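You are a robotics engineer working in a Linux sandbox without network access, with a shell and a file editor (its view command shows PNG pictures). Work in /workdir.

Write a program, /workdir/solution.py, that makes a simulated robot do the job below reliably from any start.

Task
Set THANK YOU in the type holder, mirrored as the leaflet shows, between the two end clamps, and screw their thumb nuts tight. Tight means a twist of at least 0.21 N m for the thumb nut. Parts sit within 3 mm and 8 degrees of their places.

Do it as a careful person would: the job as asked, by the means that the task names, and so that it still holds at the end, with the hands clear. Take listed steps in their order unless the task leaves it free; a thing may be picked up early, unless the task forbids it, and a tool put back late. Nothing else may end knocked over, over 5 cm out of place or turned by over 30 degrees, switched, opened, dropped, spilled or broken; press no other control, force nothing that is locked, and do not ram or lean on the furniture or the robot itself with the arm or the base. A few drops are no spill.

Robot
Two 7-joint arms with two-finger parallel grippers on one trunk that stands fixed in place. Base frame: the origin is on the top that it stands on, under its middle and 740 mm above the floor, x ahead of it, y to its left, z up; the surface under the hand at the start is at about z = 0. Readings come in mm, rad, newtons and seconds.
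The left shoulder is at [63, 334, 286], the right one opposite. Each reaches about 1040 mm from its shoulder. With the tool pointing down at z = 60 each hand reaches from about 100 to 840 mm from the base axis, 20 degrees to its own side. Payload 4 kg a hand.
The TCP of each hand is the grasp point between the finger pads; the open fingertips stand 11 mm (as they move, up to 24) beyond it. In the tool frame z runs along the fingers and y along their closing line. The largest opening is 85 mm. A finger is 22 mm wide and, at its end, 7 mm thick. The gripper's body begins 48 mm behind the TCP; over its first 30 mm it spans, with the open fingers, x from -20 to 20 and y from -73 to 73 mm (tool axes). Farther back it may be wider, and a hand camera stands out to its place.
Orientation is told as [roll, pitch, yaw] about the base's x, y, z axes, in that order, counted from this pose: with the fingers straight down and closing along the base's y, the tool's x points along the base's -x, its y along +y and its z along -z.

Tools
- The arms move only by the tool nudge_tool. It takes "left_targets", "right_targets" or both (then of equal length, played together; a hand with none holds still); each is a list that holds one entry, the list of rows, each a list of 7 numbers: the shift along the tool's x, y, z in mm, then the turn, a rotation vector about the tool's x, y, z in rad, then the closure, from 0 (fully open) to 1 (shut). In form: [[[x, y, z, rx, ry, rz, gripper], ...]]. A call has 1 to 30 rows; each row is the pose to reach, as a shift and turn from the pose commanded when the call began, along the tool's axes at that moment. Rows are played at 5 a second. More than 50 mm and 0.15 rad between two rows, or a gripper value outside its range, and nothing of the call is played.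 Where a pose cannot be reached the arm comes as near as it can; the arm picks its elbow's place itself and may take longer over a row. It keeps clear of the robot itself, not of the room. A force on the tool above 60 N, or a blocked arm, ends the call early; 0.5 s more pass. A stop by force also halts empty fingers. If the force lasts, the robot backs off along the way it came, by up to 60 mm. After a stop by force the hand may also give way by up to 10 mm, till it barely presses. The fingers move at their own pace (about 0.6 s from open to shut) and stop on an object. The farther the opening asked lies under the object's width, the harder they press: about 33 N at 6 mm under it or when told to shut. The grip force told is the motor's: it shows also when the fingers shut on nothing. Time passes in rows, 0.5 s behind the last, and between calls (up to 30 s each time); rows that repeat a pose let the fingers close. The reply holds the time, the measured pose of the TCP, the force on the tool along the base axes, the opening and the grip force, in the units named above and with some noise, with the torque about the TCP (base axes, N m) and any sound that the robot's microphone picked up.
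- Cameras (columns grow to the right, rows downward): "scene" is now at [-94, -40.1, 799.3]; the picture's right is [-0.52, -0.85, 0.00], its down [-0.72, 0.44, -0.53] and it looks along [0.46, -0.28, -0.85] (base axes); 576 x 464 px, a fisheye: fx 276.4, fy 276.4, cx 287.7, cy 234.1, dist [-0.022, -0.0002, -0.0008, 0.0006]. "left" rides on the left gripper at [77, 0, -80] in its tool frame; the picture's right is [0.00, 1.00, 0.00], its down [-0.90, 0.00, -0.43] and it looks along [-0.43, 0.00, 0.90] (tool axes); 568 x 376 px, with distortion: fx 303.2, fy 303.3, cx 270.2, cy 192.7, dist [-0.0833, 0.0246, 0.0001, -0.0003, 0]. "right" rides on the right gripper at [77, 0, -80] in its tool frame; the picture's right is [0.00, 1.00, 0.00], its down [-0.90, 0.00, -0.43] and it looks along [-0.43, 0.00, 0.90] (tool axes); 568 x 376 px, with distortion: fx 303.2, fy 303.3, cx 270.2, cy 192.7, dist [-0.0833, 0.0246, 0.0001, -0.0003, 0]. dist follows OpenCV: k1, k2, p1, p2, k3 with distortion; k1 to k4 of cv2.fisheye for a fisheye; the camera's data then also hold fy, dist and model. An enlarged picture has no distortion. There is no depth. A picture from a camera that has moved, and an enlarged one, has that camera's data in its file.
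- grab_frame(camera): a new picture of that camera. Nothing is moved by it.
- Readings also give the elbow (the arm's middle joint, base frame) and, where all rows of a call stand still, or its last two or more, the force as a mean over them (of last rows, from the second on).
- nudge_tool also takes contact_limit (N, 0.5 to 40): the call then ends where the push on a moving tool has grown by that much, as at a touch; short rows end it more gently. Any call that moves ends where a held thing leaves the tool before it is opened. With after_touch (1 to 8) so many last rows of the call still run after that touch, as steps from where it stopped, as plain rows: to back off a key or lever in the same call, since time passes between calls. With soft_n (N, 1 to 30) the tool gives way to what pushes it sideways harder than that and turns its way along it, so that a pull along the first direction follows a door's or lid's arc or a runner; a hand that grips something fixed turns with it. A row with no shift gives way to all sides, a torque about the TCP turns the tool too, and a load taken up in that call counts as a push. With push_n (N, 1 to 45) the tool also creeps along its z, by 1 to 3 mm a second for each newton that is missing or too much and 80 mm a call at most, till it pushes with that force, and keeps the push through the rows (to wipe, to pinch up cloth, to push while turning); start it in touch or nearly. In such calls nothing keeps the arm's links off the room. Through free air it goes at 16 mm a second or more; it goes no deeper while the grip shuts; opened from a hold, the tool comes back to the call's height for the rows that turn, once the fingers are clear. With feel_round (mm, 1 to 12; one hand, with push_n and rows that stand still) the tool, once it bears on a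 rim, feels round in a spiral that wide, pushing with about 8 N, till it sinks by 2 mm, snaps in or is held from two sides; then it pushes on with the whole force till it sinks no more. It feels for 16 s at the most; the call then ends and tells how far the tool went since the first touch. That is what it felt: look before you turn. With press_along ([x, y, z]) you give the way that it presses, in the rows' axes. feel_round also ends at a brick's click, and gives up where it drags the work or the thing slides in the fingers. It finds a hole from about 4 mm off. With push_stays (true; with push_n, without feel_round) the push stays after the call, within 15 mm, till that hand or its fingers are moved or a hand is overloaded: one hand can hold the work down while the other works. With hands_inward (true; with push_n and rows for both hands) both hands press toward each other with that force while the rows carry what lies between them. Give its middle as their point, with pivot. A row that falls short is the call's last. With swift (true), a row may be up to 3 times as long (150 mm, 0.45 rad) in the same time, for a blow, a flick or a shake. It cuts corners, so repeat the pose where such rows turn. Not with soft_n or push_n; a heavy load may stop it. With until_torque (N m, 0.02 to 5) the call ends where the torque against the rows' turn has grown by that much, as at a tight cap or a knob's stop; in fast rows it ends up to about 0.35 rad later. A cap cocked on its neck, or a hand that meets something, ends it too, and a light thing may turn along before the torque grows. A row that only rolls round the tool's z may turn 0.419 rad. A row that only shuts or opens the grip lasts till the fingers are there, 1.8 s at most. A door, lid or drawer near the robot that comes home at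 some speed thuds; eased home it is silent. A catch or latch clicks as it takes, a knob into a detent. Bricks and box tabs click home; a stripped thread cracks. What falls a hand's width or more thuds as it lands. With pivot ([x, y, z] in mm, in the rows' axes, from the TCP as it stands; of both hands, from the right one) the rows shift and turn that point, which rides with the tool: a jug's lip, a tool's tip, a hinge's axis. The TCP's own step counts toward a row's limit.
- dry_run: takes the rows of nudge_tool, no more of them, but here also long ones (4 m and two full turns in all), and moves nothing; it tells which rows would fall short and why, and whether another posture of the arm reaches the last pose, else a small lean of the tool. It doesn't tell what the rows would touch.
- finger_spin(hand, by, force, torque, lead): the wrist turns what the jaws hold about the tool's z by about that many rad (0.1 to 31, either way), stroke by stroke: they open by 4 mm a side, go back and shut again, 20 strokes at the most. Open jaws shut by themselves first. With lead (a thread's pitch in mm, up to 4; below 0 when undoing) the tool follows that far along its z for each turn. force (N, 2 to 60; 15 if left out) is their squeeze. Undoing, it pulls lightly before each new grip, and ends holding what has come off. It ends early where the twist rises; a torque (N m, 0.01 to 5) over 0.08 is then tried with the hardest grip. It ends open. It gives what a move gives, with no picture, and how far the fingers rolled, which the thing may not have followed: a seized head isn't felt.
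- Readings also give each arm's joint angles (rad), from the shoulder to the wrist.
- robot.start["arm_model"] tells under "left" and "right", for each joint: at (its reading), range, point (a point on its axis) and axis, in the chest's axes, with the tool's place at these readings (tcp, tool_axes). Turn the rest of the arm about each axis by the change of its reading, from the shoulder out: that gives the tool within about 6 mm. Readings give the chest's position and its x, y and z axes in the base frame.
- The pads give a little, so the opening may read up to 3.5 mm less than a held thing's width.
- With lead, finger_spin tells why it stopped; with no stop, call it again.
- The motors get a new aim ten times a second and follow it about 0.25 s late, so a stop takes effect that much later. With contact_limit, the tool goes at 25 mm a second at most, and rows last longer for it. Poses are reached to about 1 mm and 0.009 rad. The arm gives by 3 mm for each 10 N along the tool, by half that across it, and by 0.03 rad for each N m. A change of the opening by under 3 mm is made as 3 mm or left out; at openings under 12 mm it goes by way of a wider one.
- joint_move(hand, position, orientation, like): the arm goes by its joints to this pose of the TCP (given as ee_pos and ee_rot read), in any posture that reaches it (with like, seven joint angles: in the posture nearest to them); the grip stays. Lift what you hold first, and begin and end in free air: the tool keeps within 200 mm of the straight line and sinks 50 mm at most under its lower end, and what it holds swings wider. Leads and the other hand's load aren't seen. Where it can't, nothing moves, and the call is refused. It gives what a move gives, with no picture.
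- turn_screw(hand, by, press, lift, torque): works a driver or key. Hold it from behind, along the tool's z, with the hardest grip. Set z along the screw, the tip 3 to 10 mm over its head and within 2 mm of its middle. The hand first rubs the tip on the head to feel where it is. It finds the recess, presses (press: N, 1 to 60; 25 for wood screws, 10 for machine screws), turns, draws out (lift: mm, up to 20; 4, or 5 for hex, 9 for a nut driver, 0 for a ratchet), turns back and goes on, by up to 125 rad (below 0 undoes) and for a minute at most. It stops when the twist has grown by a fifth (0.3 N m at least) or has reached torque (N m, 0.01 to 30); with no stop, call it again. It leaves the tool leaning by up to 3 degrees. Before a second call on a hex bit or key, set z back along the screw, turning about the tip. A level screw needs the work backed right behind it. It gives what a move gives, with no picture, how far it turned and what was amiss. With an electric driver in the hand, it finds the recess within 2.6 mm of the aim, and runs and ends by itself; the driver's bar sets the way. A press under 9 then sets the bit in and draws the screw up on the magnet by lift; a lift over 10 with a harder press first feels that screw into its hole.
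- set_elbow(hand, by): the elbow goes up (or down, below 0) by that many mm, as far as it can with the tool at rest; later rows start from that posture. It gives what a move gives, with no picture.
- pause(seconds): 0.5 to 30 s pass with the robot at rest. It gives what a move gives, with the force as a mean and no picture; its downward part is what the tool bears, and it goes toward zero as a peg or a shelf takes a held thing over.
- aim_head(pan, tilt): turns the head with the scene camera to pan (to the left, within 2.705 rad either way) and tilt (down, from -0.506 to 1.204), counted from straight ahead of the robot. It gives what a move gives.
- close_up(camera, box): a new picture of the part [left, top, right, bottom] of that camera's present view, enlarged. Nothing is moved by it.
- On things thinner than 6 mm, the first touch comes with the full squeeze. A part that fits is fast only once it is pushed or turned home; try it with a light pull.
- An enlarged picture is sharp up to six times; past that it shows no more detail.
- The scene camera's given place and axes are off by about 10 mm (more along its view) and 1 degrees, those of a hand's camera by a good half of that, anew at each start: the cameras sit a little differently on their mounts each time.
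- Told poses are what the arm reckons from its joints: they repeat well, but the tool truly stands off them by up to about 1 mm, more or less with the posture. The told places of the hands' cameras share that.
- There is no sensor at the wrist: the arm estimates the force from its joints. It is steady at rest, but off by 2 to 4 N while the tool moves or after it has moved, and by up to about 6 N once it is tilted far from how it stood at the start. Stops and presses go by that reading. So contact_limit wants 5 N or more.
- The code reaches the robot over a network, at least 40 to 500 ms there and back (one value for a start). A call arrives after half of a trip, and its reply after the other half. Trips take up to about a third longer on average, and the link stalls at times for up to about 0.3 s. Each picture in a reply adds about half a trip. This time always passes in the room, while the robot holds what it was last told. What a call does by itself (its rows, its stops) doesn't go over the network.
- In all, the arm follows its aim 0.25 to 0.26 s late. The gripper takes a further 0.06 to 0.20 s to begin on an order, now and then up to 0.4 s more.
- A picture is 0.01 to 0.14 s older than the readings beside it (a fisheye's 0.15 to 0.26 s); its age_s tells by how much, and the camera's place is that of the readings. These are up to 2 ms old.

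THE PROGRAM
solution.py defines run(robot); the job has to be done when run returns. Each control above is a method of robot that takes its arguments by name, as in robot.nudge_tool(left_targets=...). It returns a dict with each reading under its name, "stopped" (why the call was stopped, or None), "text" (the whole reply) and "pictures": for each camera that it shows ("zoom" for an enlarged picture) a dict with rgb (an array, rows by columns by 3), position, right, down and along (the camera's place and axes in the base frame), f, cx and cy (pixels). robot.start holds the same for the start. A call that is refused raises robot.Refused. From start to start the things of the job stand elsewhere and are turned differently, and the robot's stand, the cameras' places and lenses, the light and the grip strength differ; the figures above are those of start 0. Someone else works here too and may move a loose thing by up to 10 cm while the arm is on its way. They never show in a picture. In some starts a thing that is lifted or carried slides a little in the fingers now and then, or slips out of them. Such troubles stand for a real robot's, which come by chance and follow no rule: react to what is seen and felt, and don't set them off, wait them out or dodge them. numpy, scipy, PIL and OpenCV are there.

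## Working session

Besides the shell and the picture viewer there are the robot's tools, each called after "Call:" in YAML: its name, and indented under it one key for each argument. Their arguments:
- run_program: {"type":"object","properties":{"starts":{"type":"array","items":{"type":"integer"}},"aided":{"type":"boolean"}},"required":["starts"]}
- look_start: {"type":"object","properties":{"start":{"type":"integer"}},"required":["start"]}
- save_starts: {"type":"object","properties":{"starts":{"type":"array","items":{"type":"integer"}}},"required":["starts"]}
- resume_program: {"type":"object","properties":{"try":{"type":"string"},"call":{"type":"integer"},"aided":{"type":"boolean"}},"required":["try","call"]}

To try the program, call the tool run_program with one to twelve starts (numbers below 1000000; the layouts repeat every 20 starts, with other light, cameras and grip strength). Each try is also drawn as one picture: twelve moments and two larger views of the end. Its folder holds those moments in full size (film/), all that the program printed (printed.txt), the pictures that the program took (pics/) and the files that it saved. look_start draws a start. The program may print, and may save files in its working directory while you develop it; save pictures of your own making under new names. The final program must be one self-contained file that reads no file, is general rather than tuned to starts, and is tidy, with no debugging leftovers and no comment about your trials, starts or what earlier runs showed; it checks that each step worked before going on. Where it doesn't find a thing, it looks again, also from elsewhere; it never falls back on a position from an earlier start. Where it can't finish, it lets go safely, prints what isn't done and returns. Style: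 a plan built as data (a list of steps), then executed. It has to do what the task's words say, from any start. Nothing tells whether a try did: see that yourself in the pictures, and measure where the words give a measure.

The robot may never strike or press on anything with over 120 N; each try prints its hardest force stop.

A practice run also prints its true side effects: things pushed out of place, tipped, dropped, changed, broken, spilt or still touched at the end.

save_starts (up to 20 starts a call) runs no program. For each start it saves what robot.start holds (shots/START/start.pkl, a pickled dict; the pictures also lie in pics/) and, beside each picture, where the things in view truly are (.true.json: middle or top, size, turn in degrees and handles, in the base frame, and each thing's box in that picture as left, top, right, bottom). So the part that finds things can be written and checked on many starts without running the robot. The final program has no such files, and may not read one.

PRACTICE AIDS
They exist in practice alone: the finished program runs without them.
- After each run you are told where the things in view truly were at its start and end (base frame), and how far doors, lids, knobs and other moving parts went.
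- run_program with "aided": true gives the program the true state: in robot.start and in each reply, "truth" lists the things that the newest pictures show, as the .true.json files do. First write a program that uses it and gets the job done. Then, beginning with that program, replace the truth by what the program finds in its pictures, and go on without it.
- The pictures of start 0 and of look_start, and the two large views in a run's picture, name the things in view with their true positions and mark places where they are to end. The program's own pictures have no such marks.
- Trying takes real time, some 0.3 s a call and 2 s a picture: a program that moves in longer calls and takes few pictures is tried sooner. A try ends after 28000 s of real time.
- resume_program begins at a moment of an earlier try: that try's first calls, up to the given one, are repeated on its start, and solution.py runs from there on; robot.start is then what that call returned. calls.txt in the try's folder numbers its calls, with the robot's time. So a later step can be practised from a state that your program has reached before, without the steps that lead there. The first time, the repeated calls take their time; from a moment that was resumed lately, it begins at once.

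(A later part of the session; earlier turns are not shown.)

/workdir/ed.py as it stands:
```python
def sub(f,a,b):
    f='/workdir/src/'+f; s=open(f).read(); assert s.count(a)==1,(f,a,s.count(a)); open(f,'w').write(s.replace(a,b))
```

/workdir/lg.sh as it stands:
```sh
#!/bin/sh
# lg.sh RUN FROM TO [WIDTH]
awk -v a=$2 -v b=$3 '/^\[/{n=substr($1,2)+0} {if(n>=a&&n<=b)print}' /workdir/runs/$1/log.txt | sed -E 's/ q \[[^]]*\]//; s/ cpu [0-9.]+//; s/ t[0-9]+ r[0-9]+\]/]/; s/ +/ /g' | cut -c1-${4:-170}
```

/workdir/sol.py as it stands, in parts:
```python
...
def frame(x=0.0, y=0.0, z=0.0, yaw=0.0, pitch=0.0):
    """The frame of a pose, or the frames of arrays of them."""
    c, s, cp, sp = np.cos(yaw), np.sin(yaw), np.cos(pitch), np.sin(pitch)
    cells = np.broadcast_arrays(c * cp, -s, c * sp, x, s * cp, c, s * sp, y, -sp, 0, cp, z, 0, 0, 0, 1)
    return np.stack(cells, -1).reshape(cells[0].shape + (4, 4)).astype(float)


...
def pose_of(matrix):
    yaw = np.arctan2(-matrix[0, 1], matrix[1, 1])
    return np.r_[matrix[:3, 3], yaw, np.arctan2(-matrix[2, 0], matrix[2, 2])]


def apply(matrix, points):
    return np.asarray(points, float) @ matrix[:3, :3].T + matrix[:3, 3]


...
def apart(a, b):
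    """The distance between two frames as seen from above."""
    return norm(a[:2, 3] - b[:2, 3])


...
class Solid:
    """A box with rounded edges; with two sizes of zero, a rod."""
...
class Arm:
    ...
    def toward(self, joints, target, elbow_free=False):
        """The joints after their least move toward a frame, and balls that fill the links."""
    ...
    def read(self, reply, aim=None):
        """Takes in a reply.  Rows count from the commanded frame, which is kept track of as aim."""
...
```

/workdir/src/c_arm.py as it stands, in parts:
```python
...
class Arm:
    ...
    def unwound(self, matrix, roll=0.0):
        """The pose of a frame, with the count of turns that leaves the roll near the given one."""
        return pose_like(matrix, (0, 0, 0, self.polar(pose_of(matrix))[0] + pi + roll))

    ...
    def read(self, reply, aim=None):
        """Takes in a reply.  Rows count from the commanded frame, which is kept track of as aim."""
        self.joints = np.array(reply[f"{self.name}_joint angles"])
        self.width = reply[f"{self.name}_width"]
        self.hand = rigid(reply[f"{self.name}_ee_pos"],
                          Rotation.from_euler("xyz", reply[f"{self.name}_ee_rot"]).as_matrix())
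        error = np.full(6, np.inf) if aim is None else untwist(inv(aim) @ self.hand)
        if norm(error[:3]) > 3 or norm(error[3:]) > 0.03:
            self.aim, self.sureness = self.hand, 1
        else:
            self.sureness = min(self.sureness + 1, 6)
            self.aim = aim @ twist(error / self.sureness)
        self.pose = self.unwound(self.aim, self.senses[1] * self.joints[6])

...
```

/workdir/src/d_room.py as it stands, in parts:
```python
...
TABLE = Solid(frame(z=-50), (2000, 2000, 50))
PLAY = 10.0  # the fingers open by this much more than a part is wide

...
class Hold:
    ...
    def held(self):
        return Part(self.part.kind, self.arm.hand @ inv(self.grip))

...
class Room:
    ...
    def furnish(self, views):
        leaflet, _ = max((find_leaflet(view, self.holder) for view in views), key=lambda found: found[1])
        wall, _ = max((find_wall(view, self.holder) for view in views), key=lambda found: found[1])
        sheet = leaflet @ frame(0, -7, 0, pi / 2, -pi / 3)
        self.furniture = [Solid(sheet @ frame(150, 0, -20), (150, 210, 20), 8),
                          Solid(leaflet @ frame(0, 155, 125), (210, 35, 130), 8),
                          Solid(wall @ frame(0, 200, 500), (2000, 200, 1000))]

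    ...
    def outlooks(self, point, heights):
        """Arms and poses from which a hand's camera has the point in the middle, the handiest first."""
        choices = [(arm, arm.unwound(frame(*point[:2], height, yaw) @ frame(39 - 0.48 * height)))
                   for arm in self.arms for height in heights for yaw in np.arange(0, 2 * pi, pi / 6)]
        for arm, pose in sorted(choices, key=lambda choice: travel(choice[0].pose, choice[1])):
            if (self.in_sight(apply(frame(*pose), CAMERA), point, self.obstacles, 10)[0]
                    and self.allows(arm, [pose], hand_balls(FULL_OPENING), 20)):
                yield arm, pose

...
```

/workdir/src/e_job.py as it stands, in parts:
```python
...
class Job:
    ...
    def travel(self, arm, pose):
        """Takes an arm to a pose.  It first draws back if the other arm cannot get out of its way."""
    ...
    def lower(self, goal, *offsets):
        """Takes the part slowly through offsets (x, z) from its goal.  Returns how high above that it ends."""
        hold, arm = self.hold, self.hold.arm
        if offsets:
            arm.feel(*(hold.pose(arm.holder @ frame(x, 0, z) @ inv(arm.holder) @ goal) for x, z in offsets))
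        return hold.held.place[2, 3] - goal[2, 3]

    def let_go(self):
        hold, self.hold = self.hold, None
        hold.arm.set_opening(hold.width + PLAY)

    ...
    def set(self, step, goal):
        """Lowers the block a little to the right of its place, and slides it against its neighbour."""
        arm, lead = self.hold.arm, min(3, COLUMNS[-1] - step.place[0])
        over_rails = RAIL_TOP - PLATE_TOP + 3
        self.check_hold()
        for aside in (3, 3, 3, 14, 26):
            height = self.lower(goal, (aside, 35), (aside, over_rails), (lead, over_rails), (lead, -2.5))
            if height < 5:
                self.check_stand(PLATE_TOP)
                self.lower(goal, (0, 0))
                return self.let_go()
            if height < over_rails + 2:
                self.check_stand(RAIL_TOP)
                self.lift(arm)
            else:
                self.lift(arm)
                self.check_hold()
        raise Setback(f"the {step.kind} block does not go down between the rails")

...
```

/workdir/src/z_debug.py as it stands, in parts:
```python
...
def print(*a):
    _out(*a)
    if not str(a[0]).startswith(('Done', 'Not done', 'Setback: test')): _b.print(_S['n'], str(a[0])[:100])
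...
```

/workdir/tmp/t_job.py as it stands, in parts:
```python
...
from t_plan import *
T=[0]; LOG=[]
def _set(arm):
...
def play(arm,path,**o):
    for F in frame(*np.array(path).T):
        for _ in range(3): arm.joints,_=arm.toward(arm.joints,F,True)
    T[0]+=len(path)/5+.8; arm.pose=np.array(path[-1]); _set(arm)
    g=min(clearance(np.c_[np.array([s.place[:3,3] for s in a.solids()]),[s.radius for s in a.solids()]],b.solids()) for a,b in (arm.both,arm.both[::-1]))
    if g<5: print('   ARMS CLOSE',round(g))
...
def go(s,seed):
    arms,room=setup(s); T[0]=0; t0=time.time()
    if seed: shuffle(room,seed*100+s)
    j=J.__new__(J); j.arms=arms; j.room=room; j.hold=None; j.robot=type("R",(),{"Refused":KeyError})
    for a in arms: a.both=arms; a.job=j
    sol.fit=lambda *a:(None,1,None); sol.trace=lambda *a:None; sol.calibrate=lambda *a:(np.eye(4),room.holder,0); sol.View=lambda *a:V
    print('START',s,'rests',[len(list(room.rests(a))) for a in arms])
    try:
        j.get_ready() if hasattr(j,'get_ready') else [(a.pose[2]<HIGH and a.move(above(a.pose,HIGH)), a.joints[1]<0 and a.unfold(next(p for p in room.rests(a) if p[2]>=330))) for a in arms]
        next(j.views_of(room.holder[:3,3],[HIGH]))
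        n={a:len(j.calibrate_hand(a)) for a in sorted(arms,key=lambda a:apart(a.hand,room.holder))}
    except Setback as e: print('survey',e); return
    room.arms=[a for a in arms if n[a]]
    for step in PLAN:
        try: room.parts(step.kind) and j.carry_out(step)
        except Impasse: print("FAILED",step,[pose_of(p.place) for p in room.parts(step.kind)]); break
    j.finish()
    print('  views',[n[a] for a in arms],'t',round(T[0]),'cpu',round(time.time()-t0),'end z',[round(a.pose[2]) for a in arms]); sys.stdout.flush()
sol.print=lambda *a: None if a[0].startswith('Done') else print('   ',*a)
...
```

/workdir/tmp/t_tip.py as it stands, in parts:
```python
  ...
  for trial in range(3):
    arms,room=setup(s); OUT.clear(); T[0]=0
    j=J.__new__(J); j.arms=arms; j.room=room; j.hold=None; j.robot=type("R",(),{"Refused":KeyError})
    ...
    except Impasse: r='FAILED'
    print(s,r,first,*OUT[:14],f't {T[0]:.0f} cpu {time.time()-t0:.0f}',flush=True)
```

```bash
cd /workdir && ./lg.sh 023_start94 290 326 330 | grep -v "^\[[0-9]*\] notice" | head -60; sed -n 160,228p src/b_vision.py; sed -n 322,368p src/b_vision.py
```

```text
[291] nudge r 9 [347.4, 149.3, 91.6] [-0.005, -0.002, -2.363] F [2.0, -0.7, 1.1] w 38.3 2.3 
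[292] fit share 0.97 n 72 d [-0.62 -0.75 0. -0. 0. 1.32] at [350.79 149.02 -0.35 -0.76]
[293] nudge r 18 {'contact_limit': 14} [351.9, 148.2, 26.6] [0.004, -0.002, -2.335] F [2.0, -2.4, 0.8] w 38.3 3.9 
[294] nudge r 1 [351.9, 148.1, 26.6] [0.004, 0.0, -2.335] F [2.0, -2.6, 1.2] w 28.1 1.3 
[295] nudge r 2 [351.3, 149.0, 92.4] [0.004, 0.002, -2.335] F [1.4, -2.8, -0.9] w 0.0 1.6 ['stopped in row 2 (right hand): the held thing left the tool; the commanded pose is now the measured one']
Setback: the right arm did not get through: stopped in row 2 (right hand): the held thing left the tool; the commanded pose is now the measured one.
[296] nudge r 1 [351.3, 148.9, 92.4] [0.004, -0.002, -2.335] F [1.5, -2.2, -0.9] w 38.9 1.5 
[296] SEARCH nut 1
[298] nudge r 20 [376.5, -559.1, 276.5] [-0.007, 0.016, 2.539] F [1.2, -1.1, -1.1] w 38.9 4.3 
[300] nudge r 5 [363.2, -675.9, 329.8] [0.002, -0.002, 2.072] F [0.6, -1.3, -1.8] w 38.9 1.7 
[302] nudge l 8 [383.6, 90.8, 219.4] [0.004, -0.002, 2.093] F [0.5, 0.6, -0.2] w 41.9 2.4 
[303] blobs 0 []
[303] plan screw the nut at x 100, y 0: left RELOC pick [387.54 117.95 29.3 1.57 0.3 ] put [272.15 -19.37 28.99 1.51 0.3 ]
[305] nudge l 7 [387.8, 137.5, 91.9] [0.0, 0.3, 1.576] F [-1.2, -0.1, 0.9] w 38.9 2.6 
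[306] fit share 0.85 n 72 d [-0.52 -0.92 0. 0. -0. -1.84] at [386.55 112.84 0.09 -0.82]
[307] nudge l 17 {'contact_limit': 14} [391.6, 130.8, 70.7] [-0.028, 0.3, 1.536] F [0.5, -0.6, -1.6] w 38.9 2.8 ['the left upper arm leant on something, up to 72 N', 'hardest press of base, trunk or arm so far: 67 N', 'stops so far: 1', 'stopped in row 9 (left hand): the arm was blocked (upper arm on something outside); the comm
[308] nudge l 1 [391.7, 130.8, 70.9] [-0.028, 0.3, 1.536] F [0.5, -0.4, -1.6] w 38.9 0.7 ['hardest press of base, trunk or arm so far: 67 N', 'stops so far: 1']
Setback: the fingers did not get hold of the nut.
[309] nudge l 1 [392.2, 142.8, 111.1] [-0.007, 0.3, 1.543] F [-1.8, 0.1, -0.7] w 38.9 0.8 ['hardest press of base, trunk or arm so far: 67 N', 'stops so far: 1']
[309] SEARCH nut 1
[311] nudge l 6 [386.2, 46.1, 219.2] [0.007, -0.005, 1.569] F [0.5, 0.6, -0.2] w 38.9 1.6 ['hardest press of base, trunk or arm so far: 67 N', 'stops so far: 1']
[312] blobs 1 [[590.0, 8.0]]
[312] plan screw the nut at x 100, y 0: left RELOC pick [382.88 108.88 28.82 0. -0.2 ] put [267.45 56.49 28.54 0.46 -0.2 ]
[314] nudge l 12 [370.3, 109.1, 93.2] [-0.004, -0.195, 0.007] F [-0.8, -0.4, -0.3] w 38.9 3.0 ['hardest press of base, trunk or arm so far: 67 N', 'stops so far: 1']
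[315] fit share 0.53 n 72 d [ 1.35 1.78 -0. -0.01 0. -0. ] at [383.77 113.78 0.08 -0.78]
[315] plan screw the nut at x 100, y 0: left RELOC pick [374.01 105.93 27.6 0.79 -0.7 ] put [156.63 -62.83 24.42 0.46 0.87]
[317] nudge l 8 [335.6, 67.6, 93.1] [-0.009, -0.7, 0.791] F [-1.1, 0.0, -1.0] w 38.9 2.0 ['hardest press of base, trunk or arm so far: 67 N', 'stops so far: 1']
[319] nudge l 11 {'contact_limit': 14} [355.7, 87.5, 59.4] [-0.003, -0.702, 0.787] F [-0.9, -0.1, 1.0] w 38.9 2.2 ['hardest press of base, trunk or arm so far: 67 N', 'stops so far: 1']
[320] nudge l 11 {'contact_limit': 14} [374.3, 106.2, 27.8] [-0.005, -0.702, 0.787] F [-2.0, -1.3, 0.5] w 38.9 2.4 ['hardest press of base, trunk or arm so far: 67 N', 'stops so far: 1']
[321] nudge l 1 [374.0, 105.9, 28.0] [-0.002, -0.702, 0.787] F [-2.2, -1.1, 2.0] w 28.1 1.8 ['hardest press of base, trunk or arm so far: 67 N', 'stops so far: 1']
[322] nudge l 3 [335.6, 67.7, 91.7] [0.003, -0.698, 0.782] F [-0.4, 1.5, -1.0] w 28.1 1.8 ['hardest press of base, trunk or arm so far: 67 N', 'stops so far: 1']
[324] nudge l 9 [270.8, -49.8, 92.8] [-0.007, 0.426, 0.543] F [-0.5, -0.7, 0.0] w 0.0 3.2 ['the left upper arm leant on something, up to 35 N', 'hardest press of base, trunk or arm so far: 67 N', 'stops so far: 1', 'stopped in row 9 (left hand): the held thing left the tool; the commanded pose is now the measured one']
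Setback: the left arm was stopped on its way: stopped in row 9 (left hand): the held thing left the tool; the commanded pose is now the measured one.
[325] nudge l 1 [271.1, -49.6, 93.4] [-0.003, 0.426, 0.543] F [-1.2, -0.5, -0.3] w 38.9 2.2 ['the left upper arm leant on something, up to 12 N', 'hardest press of base, trunk or arm so far: 67 N', 'stops so far: 1']
[325] SEARCH nut 1
def cover(view, picture, skin, places):
    """For each frame, the evidence summed over what shows of the skin, and the solid angle of that."""
    turns = places[:, :3, :3].transpose(0, 2, 1)
    points = skin[:, :3] @ turns + places[:, None, :3, 3]
    rays = view.eye - points
    angles = np.maximum(0, (skin[:, 3:] @ turns * rays).sum(-1)) / norm(rays, axis=-1) ** 3
    return (angles * view.sample(picture, points, 0)).sum(1), angles.sum(1)


def agreement(view, part):
    """From 1 where all of the part's outline is filled with its material, to -1 where none is."""
    found, whole = cover(view, evidence(view, part.shape.material), part.shape.skin, part.place[None])
    return found[0] / whole[0]


def blobs(view, base, material, known):
    """Points over the table at which the material shows outside the known parts, the plainest first."""
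    points = apply(base, grid(np.arange(-660, 661, 3), np.arange(-370, 371, 3), 14))
    shows = np.maximum(view.sample(evidence(view, material, known), points, 0), 0)
    share = cv2.blur(shows, (7, 7)) - 1.5 * cv2.blur(shows, (35, 35))
    peaks = (share > 0.3) & (share == cv2.dilate(share, np.ones((5, 5))))
    return points[peaks][np.argsort(-share[peaks])]


def fill(views, pictures, shape, point, level, sides, tilting):
    """The frame near a point in which a shape covers the most evidence, with that sum and its share.

    Trial frames on the given sides of the shape climb by random steps; the poorer ones drop out.
    """
    dice = np.random.default_rng(0)
    skin = dice.permutation(shape.skin - (0, 0, shape.height / 2, 0, 0, 0))
    places = np.array([frame(*point, yaw) @ rigid((0, 0, 0), side) for side in sides for yaw in (0, pi / 6, pi / 3)])
    for count, brood, spots, sizes in ((72, 5, 300, (10, 3)), (24, 8, 500, (4, 1)), (6, 16, len(skin), (2, 0.3))):
        places = np.resize(places, (count, 4, 4))
        for size in np.geomspace(*sizes, 20):
            steps = dice.normal(0, size, (count * brood, 6)) * dice.integers(0, 2, (count * brood, 6))
            steps[::brood] = 0
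            turns = Rotation.from_rotvec(steps[:, 3:] * (tilting, tilting, 1) / 25).as_matrix()
            trials = np.repeat(places, brood, axis=0)
            trials[:, :3, :3] = turns @ trials[:, :3, :3]
            trials[:, :3, 3] += steps[:, :3]
            trials[:, 2, 3] = np.maximum(trials[:, 2, 3], level - (trials[:, 2, :3] @ skin[:, :3].T).min(1))
            found, whole = np.sum([cover(*pair, skin[:spots], trials) for pair in zip(views, pictures)], axis=0)
            best = np.arange(count) * brood + found.reshape(count, brood).argmax(1)
            best = best[np.argsort(-found[best])]
            places = trials[best]
    return places[0] @ frame(z=-shape.height / 2), found[best[0]], found[best[0]] / whole[best[0]]


def locate(views, kind, point, known, level):
    """The part near a point that best fills the outlines in several views, and the share that it fills.

    It counts as lying flat unless it plainly leans.  If so, one of the lines for gripping it is levelled.
    A flat nut is taken to be upright, as only a close view tells which way up it is.
    """
    shape = SHAPES[kind]
    pictures = [evidence(view, shape.material, known) for view in views]
    all_sides = Rotation.create_group("O").as_matrix()
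    sides, least = ([np.eye(3)], 0.65) if kind == "nut" else (all_sides, 0.95)
    flat = fill(views, pictures, shape, point, level, sides, tilting=False)
    leaning = fill(views, pictures, shape, point, level, all_sides, tilting=True)
    place, _, share = flat if flat[1] > least * leaning[1] else leaning
    if kind == "clamp" and place[2, 2] < 0:  # both its sides are alike
        place = place @ twist((0, 0, shape.height, pi, 0, 0))
    line = min((line for line, _, _ in shape.grasps), key=lambda line: abs((place @ line)[2, 1]))
    return stray(kind, frame(*pose_of(place @ line)) @ inv(line), level), share


# For each family: its mark in a picture, the least contrast and likeness, the template's cell and half size.
                    plate = view.colours(apply(holder, grid(np.arange(-70, 71, 5), np.arange(-30, 41, 5), 15)))
                    if np.median(np.abs(log_ratio(plate, 0, 2))) < 0.25:
                        return holder
    return None


def best_outline(view, base, mark, outside, inside, xs, ys, yaws):
    """The frame in which mark is highest at the points inside against the points outside."""
    shifts = grid(xs, ys).reshape(-1, 1, 3)
    scores = []
    for yaw in yaws:
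        inner, outer = (mark(view.colours(apply(base, shifts + apply(frame(yaw=yaw), points))))
                        for points in (inside, outside))
        scores.append(np.nan_to_num(inner - outer).mean(1))
    turn, shift = np.unravel_index(np.argmax(scores), np.shape(scores))
    return base @ frame(*shifts[shift, 0], yaws[turn]), np.max(scores)


def table_likeness(view, holder):
    """A function that is near 1 for the colours of the table round the holder, and near 0 for others."""
    around = view.colours(apply(holder, grid(np.arange(-300, 301, 5), np.arange(-200, 81, 5))))
    table = np.nanmedian(log_ratio(around, 0, 2))
    return lambda rgb: np.exp(-((log_ratio(rgb, 0, 2) - table) / (0.35 * table)) ** 2)


def find_leaflet(view, holder):
    """The frame at the middle of the foot of the leaflet's front sheet, and how well it stands out."""
    table = table_likeness(view, holder)

    def border(inset):
        up = np.arange(10, 100, 6.0)
        sides = [np.c_[np.full(len(up), s * (210 - inset)), up / 2, up * 0.87] for s in (1, -1)]
        return np.vstack([grid(np.arange(-200, 201, 10), [inset / 2], inset * 0.87)[0], *sides])

    return best_outline(view, holder, lambda rgb: 1 - table(rgb), border(-7), border(7),
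                        np.arange(-260, 261, 5), np.arange(70, 300, 4), np.radians(np.arange(-12, 13, 1.5)))


def find_wall(view, holder):
    """A frame on the table's far edge, with y toward the wall, and how well that edge stands out."""
    xs = np.arange(-650, 651, 10)
    return best_outline(view, holder, table_likeness(view, holder), grid(xs, [10])[0], grid(xs, [-10])[0],
                        [0], np.arange(280, 600, 4), np.radians(np.arange(-6, 7)))


# How far a camera may be off its told frame, and the holder off a first estimate.
HAND_MOUNT, SCENE_MOUNT = [8, 8, 8, 0.015, 0.015, 0.015], [10, 10, 15, 0.02, 0.02, 0.02]
```

```bash
cd /workdir && grep -n "plan set the Y" runs/023_start96/log.txt | cut -c1-150; n=$(grep "plan set the Y" runs/023_start96/log.txt | head -1 | sed -E 's/^\[([0-9]+).*/\1/'); ./lg.sh 023_start96 $n $((n+22)) 260 | grep -v "notice"; grep -h "lower ((0, 0),)" runs/023_*/log.txt | sed -E 's/.*-> //; s/cpu.*//' | awk '{gsub(/[\[\]]/," "); print $3, $1}' | sort -n | awk '{a[NR]=$0} END{for(i=1;i<=8;i++)print a[i]; print "..."; for(i=NR-14;i<=NR;i++)print a[i]; print NR}'
```

```text
333:[295 t472 r1024] plan set the Y at x 24, y -28: left final pick [ 333.78 -200.72   36.95    1.89    0.  ] put [ 191.22 -125.41   48.81   -0.78   -
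377:[335 t536 r1142] plan set the Y at x 24, y -28: left RELOC pick [ 193.57 -128.     49.35    2.38   -0.  ] put [  60.07 -138.06   36.7     2.56    
388:[347 t565 r1171] plan set the Y at x 24, y -28: left final pick [  60.07 -138.06   36.7     2.56    0.  ] put [ 191.22 -125.41   48.81    2.36    
[295] fit share 0.90 n 106 d [-0.43 0.09 -0.01 0. -0.1 -0.08] at [ 173.87 -107.96 11.97 -0.79]
Done: set the O at x -0, y -28.
[295] plan set the Y at x 24, y -28: left final pick [ 333.78 -200.72 36.95 1.89 0. ] put [ 191.22 -125.41 48.81 -0.78 -0. ]
[297] nudge l 5 [332.8, -201.2, 92.9] [0.0, -0.004, 1.886] F [0.6, -1.1, 0.0] w 41.6 2.7 
[298] fit share 0.99 n 96 d [ 0.93 -0.58 0.02 -0. 0.09 1.02] at [ 332.31 -203.55 0.17 1.9 ]
[299] nudge l 15 {'contact_limit': 14} [332.1, -204.2, 37.5] [0.0, -0.003, 1.897] F [0.5, -1.6, -0.6] w 41.6 4.0 
[300] nudge l 1 [332.1, -204.1, 37.3] [0.0, -0.003, 1.903] F [0.3, -1.5, -0.3] w 32.0 1.2 
[301] nudge l 2 [332.6, -203.9, 91.1] [0.002, 0.004, 1.903] F [1.3, -1.1, -0.7] w 32.0 2.3 
[303] nudge l 20 [191.0, -125.4, 92.2] [0.002, -0.004, -0.782] F [0.3, -2.0, -0.8] w 32.0 7.4 
[304] set_e l 0 {'by': 300} [191.0, -125.5, 91.5] [0.002, -0.002, -0.789] F [0.1, -2.1, -0.4] w 32.0 3.1 ['left hand out of reach, approached as far as the arm can: row 1']
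[305] fit share 0.90 n 92 d [-0.25 0.67 0.12 0.13 -0.17 0.02] at [ 191.4 -124.85 54.81 -0.79]
[306] nudge l 14 {'contact_limit': 14} [193.7, -128.9, 49.4] [0.002, -0.002, -0.789] F [-0.2, 0.4, 7.5] w 32.0 9.9 
[306] lower ((3, 35), (3, 13.0), (3, 13.0), (3, -2.5)) -> 0.7 part [ 4.02 0.01 0.7 0.22 -0.24 -0.24]
[307] fit share 0.78 n 89 d [-0.77 0.05 0. 0. -0.02 0. ] at [ 194. -128.13 12. -0.79]
[308] nudge l 1 {'contact_limit': 14} [193.2, -128.5, 49.4] [-0.003, -0.007, -0.78] F [2.9, -3.0, 7.1] w 32.0 1.2 
[308] lower ((0, 0),) -> -0.0 part [ 3.41 -0.23 -0.01 -0.31 -0.26 0.28]
[309] nudge l 1 [192.9, -128.0, 49.4] [-0.002, -0.005, -0.78] F [0.8, -2.0, 0.5] w 41.6 1.4 
[310] nudge l 1 [190.8, -125.9, 88.3] [0.002, 0.0, -0.78] F [1.1, -1.3, 0.2] w 41.6 0.9 
[311] fit share 0.87 n 95 d [ 3.35 0.15 -0.01 0. -0.05 0.62] at [ 193.72 -127.68 12. -0.77]
[313] nudge l 2 [174.0, -115.7, 122.6] [0.001, 0.0, -0.525] F [0.9, -2.5, -0.8] w 41.6 1.0 
[314] fit share 0.87 n 94 d [ 3.33 -0.06 -0. 0. -0.04 0.43] at [ 193.56 -127.82 12. -0.78]
[316] nudge l 8 [174.1, -135.7, 121.8] [0.002, 0.005, 0.524] F [0.3, -1.7, -0.6] w 41.6 1.9 
[317] fit share 0.99 n 96 d [ 3.46 -0.35 0.01 -0.01 0.11 0.44] at [ 193.45 -128.12 12.02 -0.78]
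Setback: the Y does not sit in its place.
[317] SEARCH Y 1
-2.43 0.1
-2.42 0.1
-1.72 -0.0
-0.96 0.1
-0.87 0.1
-0.71 -0.1
-0.67 0.1
-0.66 0.2
...
1.23 0.0
1.24 0.3
1.26 0.2
1.4 -0.1
1.43 0.3
1.49 -0.2
1.77 0.0
1.85 0.2
2.05 0.1
2.1 0.1
2.11 0.2
2.13 0.2
2.18 0.2
2.31 0.0
3.41 -0.0
121
```

```bash
cd /workdir && for f in runs/023_*/log.txt; do grep -H "lower ((0, 0),)" $f | awk -v f=$f '{s=$0; sub(/.*part \[ */,"",s); split(s,a," "); if (a[1]>1.9||a[1]<-1.5) print}' ; done | cut -c1-140; ./lg.sh 023_start96 306 308 400 >/dev/null
```

```text
runs/023_start80/log.txt:[128 t186 r443] lower ((0, 0),) -> 0.1 part [ 2.05  0.87  0.07 -0.01 -0.24  0.1 ] cpu 0.0
runs/023_start90/log.txt:[120 t189 r465] lower ((0, 0),) -> -0.0 part [-1.72 -0.   -0.03 -0.14 -0.31  0.21] cpu 0.0
runs/023_start92/log.txt:[155 t277 r579] lower ((0, 0),) -> 0.1 part [-2.42 -0.55  0.1  -0.11  0.19  0.06] cpu 0.0
runs/023_start93/log.txt:[149 t280 r600] lower ((0, 0),) -> 0.1 part [-2.43  0.53  0.06 -0.06  0.58 -0.37] cpu 0.0
runs/023_start94/log.txt:[101 t160 r403] lower ((0, 0),) -> 0.2 part [ 2.18  0.48  0.22  0.12 -0.19  0.  ] cpu 0.0
runs/023_start94/log.txt:[136 t214 r490] lower ((0, 0),) -> 0.1 part [ 2.1   0.29  0.12  0.11 -0.45  0.29] cpu 0.0
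runs/023_start96/log.txt:[308 t495 r1062] lower ((0, 0),) -> -0.0 part [ 3.41 -0.23 -0.01 -0.31 -0.26  0.28] cpu 0.0
runs/023_start97/log.txt:[141 t256 r564] lower ((0, 0),) -> 0.0 part [ 2.31  0.63  0.02 -0.06 -0.02  0.03] cpu 0.0
runs/023_start98/log.txt:[116 t201 r462] lower ((0, 0),) -> 0.2 part [ 2.11 -0.56  0.18  0.13 -0.55 -0.01] cpu 0.0
runs/023_start98/log.txt:[245 t408 r843] lower ((0, 0),) -> 0.2 part [ 2.13  0.13  0.18 -0.16 -0.24 -0.08] cpu 0.0
```

```bash
cd /workdir && for a in "80 126 131" "92 151 158" "93 145 152" "94 99 104" "97 139 144" "98 243 248"; do set -- $a; echo "== $1"; ./lg.sh 023_start$1 $2 $3 200 | grep -v "notice\|plan"; done
```

```text
== 80
[126] nudge r 14 {'contact_limit': 14} [392.8, -177.8, 48.0] [-0.002, -0.002, -0.787] F [-1.9, -1.2, 10.3] w 32.0 5.0 
[126] lower ((3, 35), (3, 13.0), (3, 13.0), (3, -2.5)) -> 0.5 part [ 3.03 0.37 0.53 -0.12 0.2 -0.21]
[127] fit share 0.72 n 99 d [-0.81 -0.14 0.03 0. 0.02 0.02] at [ 393.17 -177.81 12.03 -0.79]
[128] nudge r 1 {'contact_limit': 14} [392.6, -176.8, 48.1] [0.0, -0.006, -0.782] F [0.8, -3.8, 12.3] w 32.0 1.5 
[128] lower ((0, 0),) -> 0.1 part [ 2.05 0.87 0.07 -0.01 -0.24 0.1 ]
[129] nudge r 1 [392.5, -176.7, 48.1] [0.0, -0.009, -0.782] F [-1.1, -0.9, 0.9] w 41.6 1.7 
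[130] nudge r 1 [389.8, -175.6, 88.4] [0.002, -0.009, -0.782] F [-1.1, -1.0, -0.9] w 41.6 1.0 
[131] fit share 0.77 n 106 d [ 2.17 0.64 0. 0. -0.01 0.09] at [ 393.04 -177.11 12.06 -0.79]
Done: set the A at x -0, y 28.
== 92
[151] nudge l 7 [441.7, 228.5, 91.7] [0.002, -0.007, -2.356] F [-0.3, 0.8, -0.8] w 31.9 4.9 
[152] fit share 0.86 n 142 d [ 2.94 0.84 1.07 -0.02 -0.21 -0.59] at [443.06 230.94 55.94 0.78]
[153] nudge l 14 {'contact_limit': 14} [438.9, 224.2, 48.4] [0.004, -0.005, -2.349] F [-3.9, 0.6, 8.9] w 31.9 5.8 
[153] lower ((3, 35), (3, 13.0), (3, 13.0), (3, -2.5)) -> 0.7 part [-2.63 0.04 0.71 -0.31 -0.05 -0.19]
[154] fit share 0.82 n 142 d [-0.33 -0.05 0.04 -0. 0.08 -0.15] at [439.8 226.01 12.04 0.78]
[155] nudge l 1 {'contact_limit': 14} [440.1, 224.7, 48.4] [0.005, -0.009, -2.342] F [-2.0, -2.4, 10.9] w 31.9 1.5 
[155] lower ((0, 0),) -> 0.1 part [-2.42 -0.55 0.1 -0.11 0.19 0.06]
[156] nudge l 1 [441.2, 225.8, 48.4] [0.002, -0.005, -2.342] F [-0.8, -0.4, 0.7] w 41.6 1.7 
[157] nudge l 1 [441.4, 225.8, 89.1] [0.0, -0.007, -2.342] F [0.4, -0.2, -1.7] w 41.6 1.3 
[158] fit share 0.88 n 150 d [ 0.85 0.12 0.01 -0. -0.06 0.12] at [441.72 227.8 11.94 -2.35]
Done: set the N at x -25, y 28.
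== 93
[145] nudge l 6 [408.9, -193.3, 91.4] [0.005, -0.003, 2.356] F [-1.1, -2.5, -0.1] w 32.0 3.9 
[146] fit share 0.87 n 146 d [ 0.06 0.43 0.42 0.1 0.38 -0.17] at [ 408.34 -193.62 55.02 2.35]
[147] nudge l 14 {'contact_limit': 14} [411.5, -195.6, 49.1] [0.002, -0.007, 2.363] F [-3.2, 0.2, 6.7] w 32.0 6.7 
[147] lower ((3, 35), (3, 13.0), (3, 13.0), (3, -2.5)) -> 0.7 part [-3.11 -0.2 0.73 0.14 0.04 0.23]
[148] fit share 0.72 n 148 d [-0.37 0.46 0.05 0.01 0.01 -0.03] at [ 410.4 -195.85 12.05 2.36]
[149] nudge l 1 {'contact_limit': 14} [410.8, -195.3, 49.1] [0.002, 0.002, 2.353] F [-0.5, -2.0, 5.5] w 32.0 2.3 
[149] lower ((0, 0),) -> 0.1 part [-2.43 0.53 0.06 -0.06 0.58 -0.37]
[150] nudge l 1 [410.5, -195.1, 49.0] [0.0, 0.0, 2.353] F [-1.8, -1.2, 0.4] w 41.6 2.4 
[151] nudge l 1 [409.4, -193.0, 87.7] [0.002, -0.007, 2.354] F [-0.5, -2.0, 0.5] w 41.6 1.2 
[152] fit share 0.78 n 153 d [ 1.47 -0.32 0.06 -0.01 -0.03 -0.46] at [ 409.4 -194.95 12.04 -0.79]
Done: set the N at x -25, y 28.
== 94
[99] nudge r 13 {'contact_limit': 14} [393.7, -177.7, 52.3] [0.0, -0.031, -0.784] F [-0.8, -3.0, 8.8] w 32.0 5.4 
[99] lower ((3, 35), (3, 13.0), (3, 13.0), (3, -2.5)) -> 0.9 part [ 3.39 0.35 0.93 0.15 -0.04 0.18]
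[100] fit share 0.81 n 121 d [-0.34 0.24 0.06 0.01 0.08 -0.13] at [ 394.7 -177.99 12.06 -0.78]
[101] nudge r 1 {'contact_limit': 14} [392.3, -176.5, 52.4] [0.002, -0.037, -0.785] F [3.2, -4.6, 10.0] w 32.0 1.5 
[101] lower ((0, 0),) -> 0.2 part [ 2.18 0.48 0.22 0.12 -0.19 0. ]
[102] nudge r 1 [391.8, -176.3, 52.4] [0.002, -0.035, -0.785] F [1.8, -1.7, 0.8] w 41.9 1.9 
[103] nudge r 1 [388.6, -174.9, 88.6] [0.004, -0.036, -0.785] F [0.9, -0.2, -1.1] w 41.9 1.0 
[104] fit share 0.95 n 130 d [ 2.26 0.44 -0.03 0. -0.08 -0.2 ] at [ 393.55 -177. 11.91 -0.79]
Done: set the K at x -49, y 28.
== 97
[139] nudge r 14 {'contact_limit': 14} [321.9, -106.8, 49.1] [-0.004, -0.002, 2.353] F [-0.1, -0.1, 11.3] w 32.0 5.6 
[139] lower ((3, 35), (3, 13.0), (3, 13.0), (3, -2.5)) -> 0.7 part [ 2.89 0.71 0.71 0.1 -0.08 -0.46]
[140] fit share 0.93 n 127 d [ 0.33 -0.18 0.02 0. -0.03 0.09] at [ 322.45 -106.26 12.02 -0.79]
[141] nudge r 1 {'contact_limit': 14} [321.8, -106.5, 49.1] [-0.003, -0.002, 2.36] F [1.9, -1.4, 10.1] w 32.0 1.6 
[141] lower ((0, 0),) -> 0.0 part [ 2.31 0.63 0.02 -0.06 -0.02 0.03]
[142] nudge r 1 [321.4, -106.7, 49.1] [-0.002, -0.002, 2.36] F [0.2, 1.6, -0.7] w 42.1 2.0 
[143] nudge r 1 [320.1, -105.6, 88.3] [0.005, 0.0, 2.365] F [1.5, 1.6, -1.8] w 41.6 1.2 
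[144] fit share 0.96 n 132 d [ 2.26 0.21 0.03 0.01 -0.11 0.03] at [ 321.99 -106.24 12.03 -0.78]
Done: set the K at x -49, y 28.
== 98
[243] nudge r 14 {'contact_limit': 14} [334.8, -199.5, 48.8] [-0.005, -0.007, 2.361] F [-1.8, -0.7, 9.1] w 32.0 11.6 
[243] lower ((3, 35), (3, 13.0), (3, 13.0), (3, -2.5)) -> 0.9 part [ 2.9 0.38 0.92 0.11 0.02 -0.17]
[244] fit share 0.94 n 92 d [ 0.21 -0.11 0.02 -0. -0. 0.04] at [ 333.27 -198.44 12.02 -0.79]
[245] nudge r 1 {'contact_limit': 14} [334.5, -199.3, 49.0] [-0.002, -0.002, 2.362] F [1.3, -0.8, 9.0] w 32.0 3.7 
[245] lower ((0, 0),) -> 0.2 part [ 2.13 0.13 0.18 -0.16 -0.24 -0.08]
[246] nudge r 1 [334.2, -199.3, 49.0] [-0.002, -0.004, 2.36] F [0.0, 0.9, 1.6] w 42.0 4.0 
[247] nudge r 1 [333.2, -198.3, 89.0] [0.009, -0.009, 2.368] F [0.8, 1.6, -1.2] w 42.0 1.9 
[248] fit share 0.97 n 95 d [ 2.01 0.31 0.02 -0. -0.07 -0.1 ] at [ 333.06 -198.23 12.05 -0.79]
Done: set the Y at x 24, y -28.
```

```bash
cd /workdir && python3 - <<'E'
from ed import sub
sub('d_room.py', "Solid(wall @ frame(0, 200, 500), (2000, 200, 1000))]", "Solid(wall @ frame(0, 200 - WALL_MARGIN, 500), (2000, 200, 1000))]")
sub('d_room.py', "PLAY = 10.0  # the fingers", "WALL_MARGIN = 32.0  # the elbow is thicker than the links\nPLAY = 10.0  # the fingers")
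sub('d_room.py', '''        choices = [(arm, arm.unwound(frame(*point[:2], height, yaw) @ frame(39 - 0.48 * height)))
                   for arm in self.arms for height in heights for yaw in np.arange(0, 2 * pi, pi / 6)]
        for arm, pose in sorted(choices, key=lambda choice: travel(choice[0].pose, choice[1])):
''', '''        choices = [(arm, arm.unwound(frame(*point[:2], 0, yaw, pitch) @ frame(39 - 0.48 * height, 0, height)))
                   for arm in self.arms for height in heights for yaw in np.arange(0, 2 * pi, pi / 6)
                   for pitch in (0, -0.35, 0.4, -0.55, 0.8)]
        for arm, pose in sorted(choices, key=lambda choice: travel(choice[0].pose, choice[1]) + 100 * abs(choice[1][4])):
''')
sub('d_room.py', '''"""Arms and poses from which a hand's camera has the point in the middle, the handiest first."""''', '''"""Arms and poses from which a hand's camera has the point in the middle, the upright and near first."""''')
sub('c_arm.py', "if norm(error[:3]) > 3 or", "if norm(error[:3]) > 5 or")
sub('e_job.py', '''                self.lower(goal, (0, 0))
                return self.let_go()
''', '''                self.lower(goal, (0, 0.5))
                if apart(self.hold.held.place, goal) > 1.2:
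                    self.lower(goal, (0, 1.5))
                return self.let_go()
''')
E
./build.sh; export OMP_NUM_THREADS=1; (python3 tmp/t_job.py 0 0 1 2 3 4 5 6 7 8 9 > tmp/o1.txt 2>&1 &  python3 tmp/t_job.py 0 10 11 12 13 14 16 17 18 19 > tmp/o2.txt 2>&1; wait); cat tmp/o1.txt tmp/o2.txt
```

```text
START 0 rests [20, 74]
  views [6, 6] t 388 cpu 17 end z [330, 330]
START 1 rests [60, 75]
  views [6, 6] t 393 cpu 14 end z [330, 330]
START 2 rests [71, 73]
  views [6, 6] t 427 cpu 16 end z [330, 330]
START 3 rests [75, 46]
  views [6, 6] t 364 cpu 23 end z [330, 330]
START 4 rests [30, 83]
  views [6, 6] t 375 cpu 14 end z [330, 330]
START 5 rests [82, 20]
  views [6, 6] t 364 cpu 14 end z [330, 330]
START 6 rests [33, 82]
  views [6, 6] t 433 cpu 42 end z [330, 330]
START 7 rests [83, 30]
  views [6, 6] t 376 cpu 26 end z [330, 330]
START 8 rests [19, 83]
  views [6, 6] t 448 cpu 52 end z [450, 330]
START 9 rests [17, 82]
  views [6, 6] t 447 cpu 25 end z [330, 330]
START 10 rests [21, 75]
  views [6, 6] t 374 cpu 17 end z [450, 330]
START 11 rests [57, 83]
  views [6, 6] t 456 cpu 22 end z [330, 330]
START 12 rests [74, 29]
  views [6, 6] t 415 cpu 18 end z [330, 330]
START 13 rests [30, 75]
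  views [6, 6] t 413 cpu 14 end z [330, 330]
START 14 rests [20, 75]
  views [6, 6] t 343 cpu 17 end z [330, 330]
START 16 rests [16, 82]
  views [6, 6] t 430 cpu 23 end z [450, 330]
START 17 rests [18, 82]
  views [6, 6] t 381 cpu 19 end z [450, 330]
START 18 rests [21, 74]
  views [6, 6] t 389 cpu 24 end z [330, 330]
START 19 rests [56, 83]
  views [6, 6] t 485 cpu 35 end z [330, 330]
```

```bash
cd /workdir && python3 - <<'E'
s=open('tmp/t_job.py').read()
s=s.replace("""        for _ in range(3): arm.joints,_=arm.toward(arm.joints,F,True)
""","""        for _ in range(3): arm.joints,L=arm.toward(arm.joints,F,True)
        WG[0]=min(WG[0],400-apply(inv(arm.job.room.holder),L[:,:3])[:,1].max())
""").replace("T=[0]; LOG=[]","T=[0]; LOG=[]; WG=[999]").replace("T[0]=0; t0=time.time()","T[0]=0; WG[0]=999; t0=time.time()").replace("'end z',","'wall',round(WG[0]),'end z',")
open('tmp/t_job.py','w').write(s)
s=open('tmp/t_tip.py').read()
s=s.replace("OUT.clear(); T[0]=0","OUT.clear(); T[0]=0; WG[0]=999").replace("f't {T[0]:.0f} cpu","f'wall {WG[0]:.0f} t {T[0]:.0f} cpu")
open('tmp/t_tip.py','w').write(s)
E
export OMP_NUM_THREADS=1; (python3 tmp/t_job.py 3 0 1 2 3 4 5 6 7 8 9 > tmp/o1.txt 2>&1 &  python3 tmp/t_job.py 3 10 11 12 13 14 16 17 18 19 > tmp/o2.txt 2>&1; wait); cat tmp/o1.txt tmp/o2.txt | paste - - | cut -c1-150
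```

```text
Still running in the background as job /tmp/bash_jobs.1000/613dc18b1216 (pid 9332).
```

```bash
cd /workdir && cat tmp/o1.txt tmp/o2.txt | cut -c1-150
```

```text
START 0 rests [20, 74]
  views [6, 6] t 388 cpu 19 wall 128 end z [450, 330]
START 1 rests [60, 75]
  views [6, 6] t 380 cpu 18 wall 173 end z [330, 330]
START 2 rests [71, 73]
  views [6, 6] t 500 cpu 33 wall 179 end z [330, 330]
START 3 rests [75, 46]
  views [6, 6] t 369 cpu 23 wall 206 end z [330, 330]
START 4 rests [30, 83]
  views [6, 6] t 381 cpu 19 wall 153 end z [330, 330]
START 5 rests [82, 20]
  views [6, 6] t 398 cpu 87 wall 115 end z [330, 330]
START 10 rests [21, 75]
  views [6, 6] t 375 cpu 19 wall 104 end z [450, 330]
START 11 rests [57, 83]
  views [6, 6] t 445 cpu 25 wall 162 end z [330, 330]
START 12 rests [74, 29]
  views [6, 6] t 381 cpu 19 wall 140 end z [330, 450]
START 13 rests [30, 75]
  views [6, 6] t 373 cpu 20 wall 143 end z [330, 330]
START 14 rests [20, 75]
  views [6, 6] t 350 cpu 17 wall 143 end z [330, 330]
START 16 rests [16, 82]
  views [6, 6] t 432 cpu 30 wall 84 end z [450, 330]
START 17 rests [18, 82]
  views [6, 6] t 405 cpu 63 wall 135 end z [450, 330]
START 18 rests [21, 74]
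    Setback: the right arm cannot go the way that was planned.
  views [6, 6] t 390 cpu 34 wall 132 end z [330, 330]
START 19 rests [56, 83]
  views [6, 6] t 530 cpu 35 wall 147 end z [330, 330]
```

```bash
cd /workdir && sleep 240; cat tmp/o1.txt | tail -22 | cut -c1-200; ps aux | grep t_job | head
```

```text
START 0 rests [20, 74]
  views [6, 6] t 388 cpu 19 wall 128 end z [450, 330]
START 1 rests [60, 75]
  views [6, 6] t 380 cpu 18 wall 173 end z [330, 330]
START 2 rests [71, 73]
  views [6, 6] t 500 cpu 33 wall 179 end z [330, 330]
START 3 rests [75, 46]
  views [6, 6] t 369 cpu 23 wall 206 end z [330, 330]
START 4 rests [30, 83]
  views [6, 6] t 381 cpu 19 wall 153 end z [330, 330]
START 5 rests [82, 20]
  views [6, 6] t 398 cpu 87 wall 115 end z [330, 330]
agent     9379  0.0  0.0   4320  2652 ?        S    12:00   0:00 grep t_job
```

```bash
cd /workdir && pkill -f t_job.py; cat > tmp/t_one.py <<'E'
import sys; sys.path.insert(0,'/workdir/tmp')
from t_job import *
import faulthandler; faulthandler.dump_traceback_later(float(sys.argv[3]),exit=True)
for name in ('transfer','relocation'):
    def mk(name,f):
        def g(room,parts,step):
            t=time.time(); r=f(room,parts,step)
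            if time.time()-t>2 or r is None: print('  ',name,step,[(p.kind,np.round(pose_of(inv(room.holder)@p.place),1).tolist()) for p in parts],None if r is None else r[0].arm.name,round(time.time()-t),flush=True)
            return r
        return g
    setattr(Room,name,mk(name,getattr(Room,name)))
go(int(sys.argv[2]),int(sys.argv[1]))
E
export OMP_NUM_THREADS=1; python3 tmp/t_one.py 3 6 150 2>&1 | cut -c1-220 & python3 tmp/t_one.py 3 5 150 2>&1 | cut -c1-220 > tmp/o2.txt; wait; cat tmp/o2.txt; sed -n 1,80p tmp/t_plan.py
```

```text
START 6 rests [33, 82]
   transfer hang the clamp at x 100, y 0 [('clamp', [-262.5, -6.9, 0.0, -0.9, -0.0])] None 0
    Setback: the right arm has no clear way.
    Setback: the right arm has no clear way.
   transfer set the A at x -0, y 28 [('A', [-379.5, 58.3, 0.0, -2.6, -0.0])] None 0
   transfer set the heart at x 48, y -28 [('heart', [-153.1, -286.9, 0.0, -0.7, -0.0])] None 0
Timeout (0:02:30)!
Thread 0x00007f489af3a780 (most recent call first):
  File "/workdir/sol.py", line 822 in toward
  File "/workdir/sol.py", line 847 in follow
  File "/workdir/sol.py", line 1118 in easy
  File "/workdir/sol.py", line 1132 in <genexpr>
  File "/workdir/sol.py", line 1132 in way
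  File "/workdir/sol.py", line 1198 in can_fetch
  File "/workdir/sol.py", line 1212 in <genexpr>
  File "/workdir/sol.py", line 1211 in transfer
  File "/workdir/tmp/t_one.py", line 7 in g
  File "/workdir/sol.py", line 1233 in plan
  File "/workdir/sol.py", line 1685 in attempt
  File "/workdir/sol.py", line 1724 in carry_out
  File "/workdir/tmp/t_job.py", line 48 in go
  File "/workdir/tmp/t_one.py", line 12 in <module>
START 5 rests [82, 20]
   transfer set the Y at x 24, y -28 [('Y', [221.0, -236.7, 0.0, 1.7, -0.0])] None 9
   relocation set the Y at x 24, y -28 [('Y', [221.0, -236.7, 0.0, 1.7, -0.0])] right 52
  views [6, 6] t 398 cpu 75 wall 115 end z [330, 330]
import sys,json,time,pickle; sys.path.insert(0,'/workdir')
from sol import *
import sol
np.set_printoptions(suppress=True,linewidth=200,precision=2)
M,HH=pickle.load(open('tmp/scene_mounts.pkl','rb'))
def kind(t):
    n=t['name'].split(); return n[1].upper() if n[0]=='letter' else 'heart' if n[0]=='heart' else n[-1]
def truth(s):
    T={}
    for cam in ('scene','left','right'):
        for t in json.load(open(f'shots/{s}/pics/000_{cam}.true.json'))['things']:
            T[(t['name'],tuple(t['centre']))]=t
    return list(T.values())
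class R: pass
def setup(s):
    r=R(); r.start=pickle.load(open(f'shots/{s}/start.pkl','rb'))
    arms=[Arm(r,n) for n in ('left','right')]; room=Room(arms); room.holder=HH[s]
    for a in arms: a.holder=HH[s]
    room.furnish([View(r.start['pictures']['scene'],twist(M[s]))])
    for t in truth(s):
        if t['name']!='leaflet':
            pl=frame(*t['centre'][:2],0,np.radians(t['yaw']))
            if kind(t)=='clamp': pl=pl@frame(10.5)
            room.loose.append(Part(kind(t),pl))
    return arms,room
def sim(room,arm,pose,balls):
    path=room.way(arm,arm.pose,pose,balls)
    if path is None: return None
    n=len(path); fresh=False; k=0
    while len(path):
        ok=room.easy(arm,arm.joints,path[:ROWS],elbow_free=True); c=len(ok) if ok.all() else np.argmin(ok)
        if c==0 and fresh: print('STUCK',arm.name,path[0]); return None
        for T in frame(*path[:c].T):
            for _ in range(2): arm.joints,_=arm.toward(arm.joints,T,True)
        if c: arm.pose=path[c-1]
        path=path[c:]; fresh=False
        if not ok.all() or abs(arm.joints[2])>.45: arm.joints=arm.posture(arm.pose); sim.resets+=1; fresh=True; k+=1
    return round(n/5,1),k
sim.resets=0
def shuffle(room,seed):
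    g=np.random.default_rng(seed); P=[p.place for p in room.loose]; kinds=[p.kind for p in room.loose]
    B=[i for i,k in enumerate(kinds) if k not in('clamp','nut')]; perm=dict(zip(B,g.permutation(B)))
    for i,p in enumerate(room.loose):
        c=10.5*(p.kind=='clamp'); p.place=P[perm.get(i,i)]@frame(-c)@frame(yaw=g.uniform(0,7))@frame(c)
if __name__=='__main__':
  seed=int(sys.argv[1])
  for s in [int(a) for a in sys.argv[2:]]:
    arms,room=setup(s); T=0; t0=time.time(); sim.resets=0; out=[]; rel=0
    if seed: shuffle(room,seed*100+s)
    for a in arms:
        a.pose=np.r_[a.pose[:2],330,a.polar(a.pose)[0]+pi,0]; a.joints=a.posture(a.pose)
    for step in PLAN:
        if not any(q.kind==step.kind for q in room.loose): continue
        for k in range(3):
            t=time.time(); p=room.plan(step)
            if p is None: out.append(('  ',step.kind,'NO PLAN',[pose_of(q.place)[[0,1,3]] for q in room.loose if q.kind==step.kind],round(time.time()-t,1))); break
            hold,goal,final=p; arm=hold.arm; pick,put=hold.pose(hold.part.place),hold.pose(goal); rel+=not final
            a=sim(room,arm,above(pick),hold.balls()); b=a and sim(room,arm,above(put),hold.balls())
            if (k and not final) or not b or time.time()-t>6 or abs(pick[4])>.5: out.append(('  ',step.kind,arm.name,'final' if final else 'RELOC',pick,put,a,b,round(time.time()-t,1)))
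            if not b: continue
            T+=a[0]+b[0]; hold.part.place=goal
            if final: room.loose.remove(hold.part); room.placed[step]=hold.part; break
    print('START',s,'travel',round(T),'cpu',round(time.time()-t0),'resets',sim.resets,'reloc',rel,'left',len(room.loose))
    for o in out: print(*o)
    sys.stdout.flush()
```

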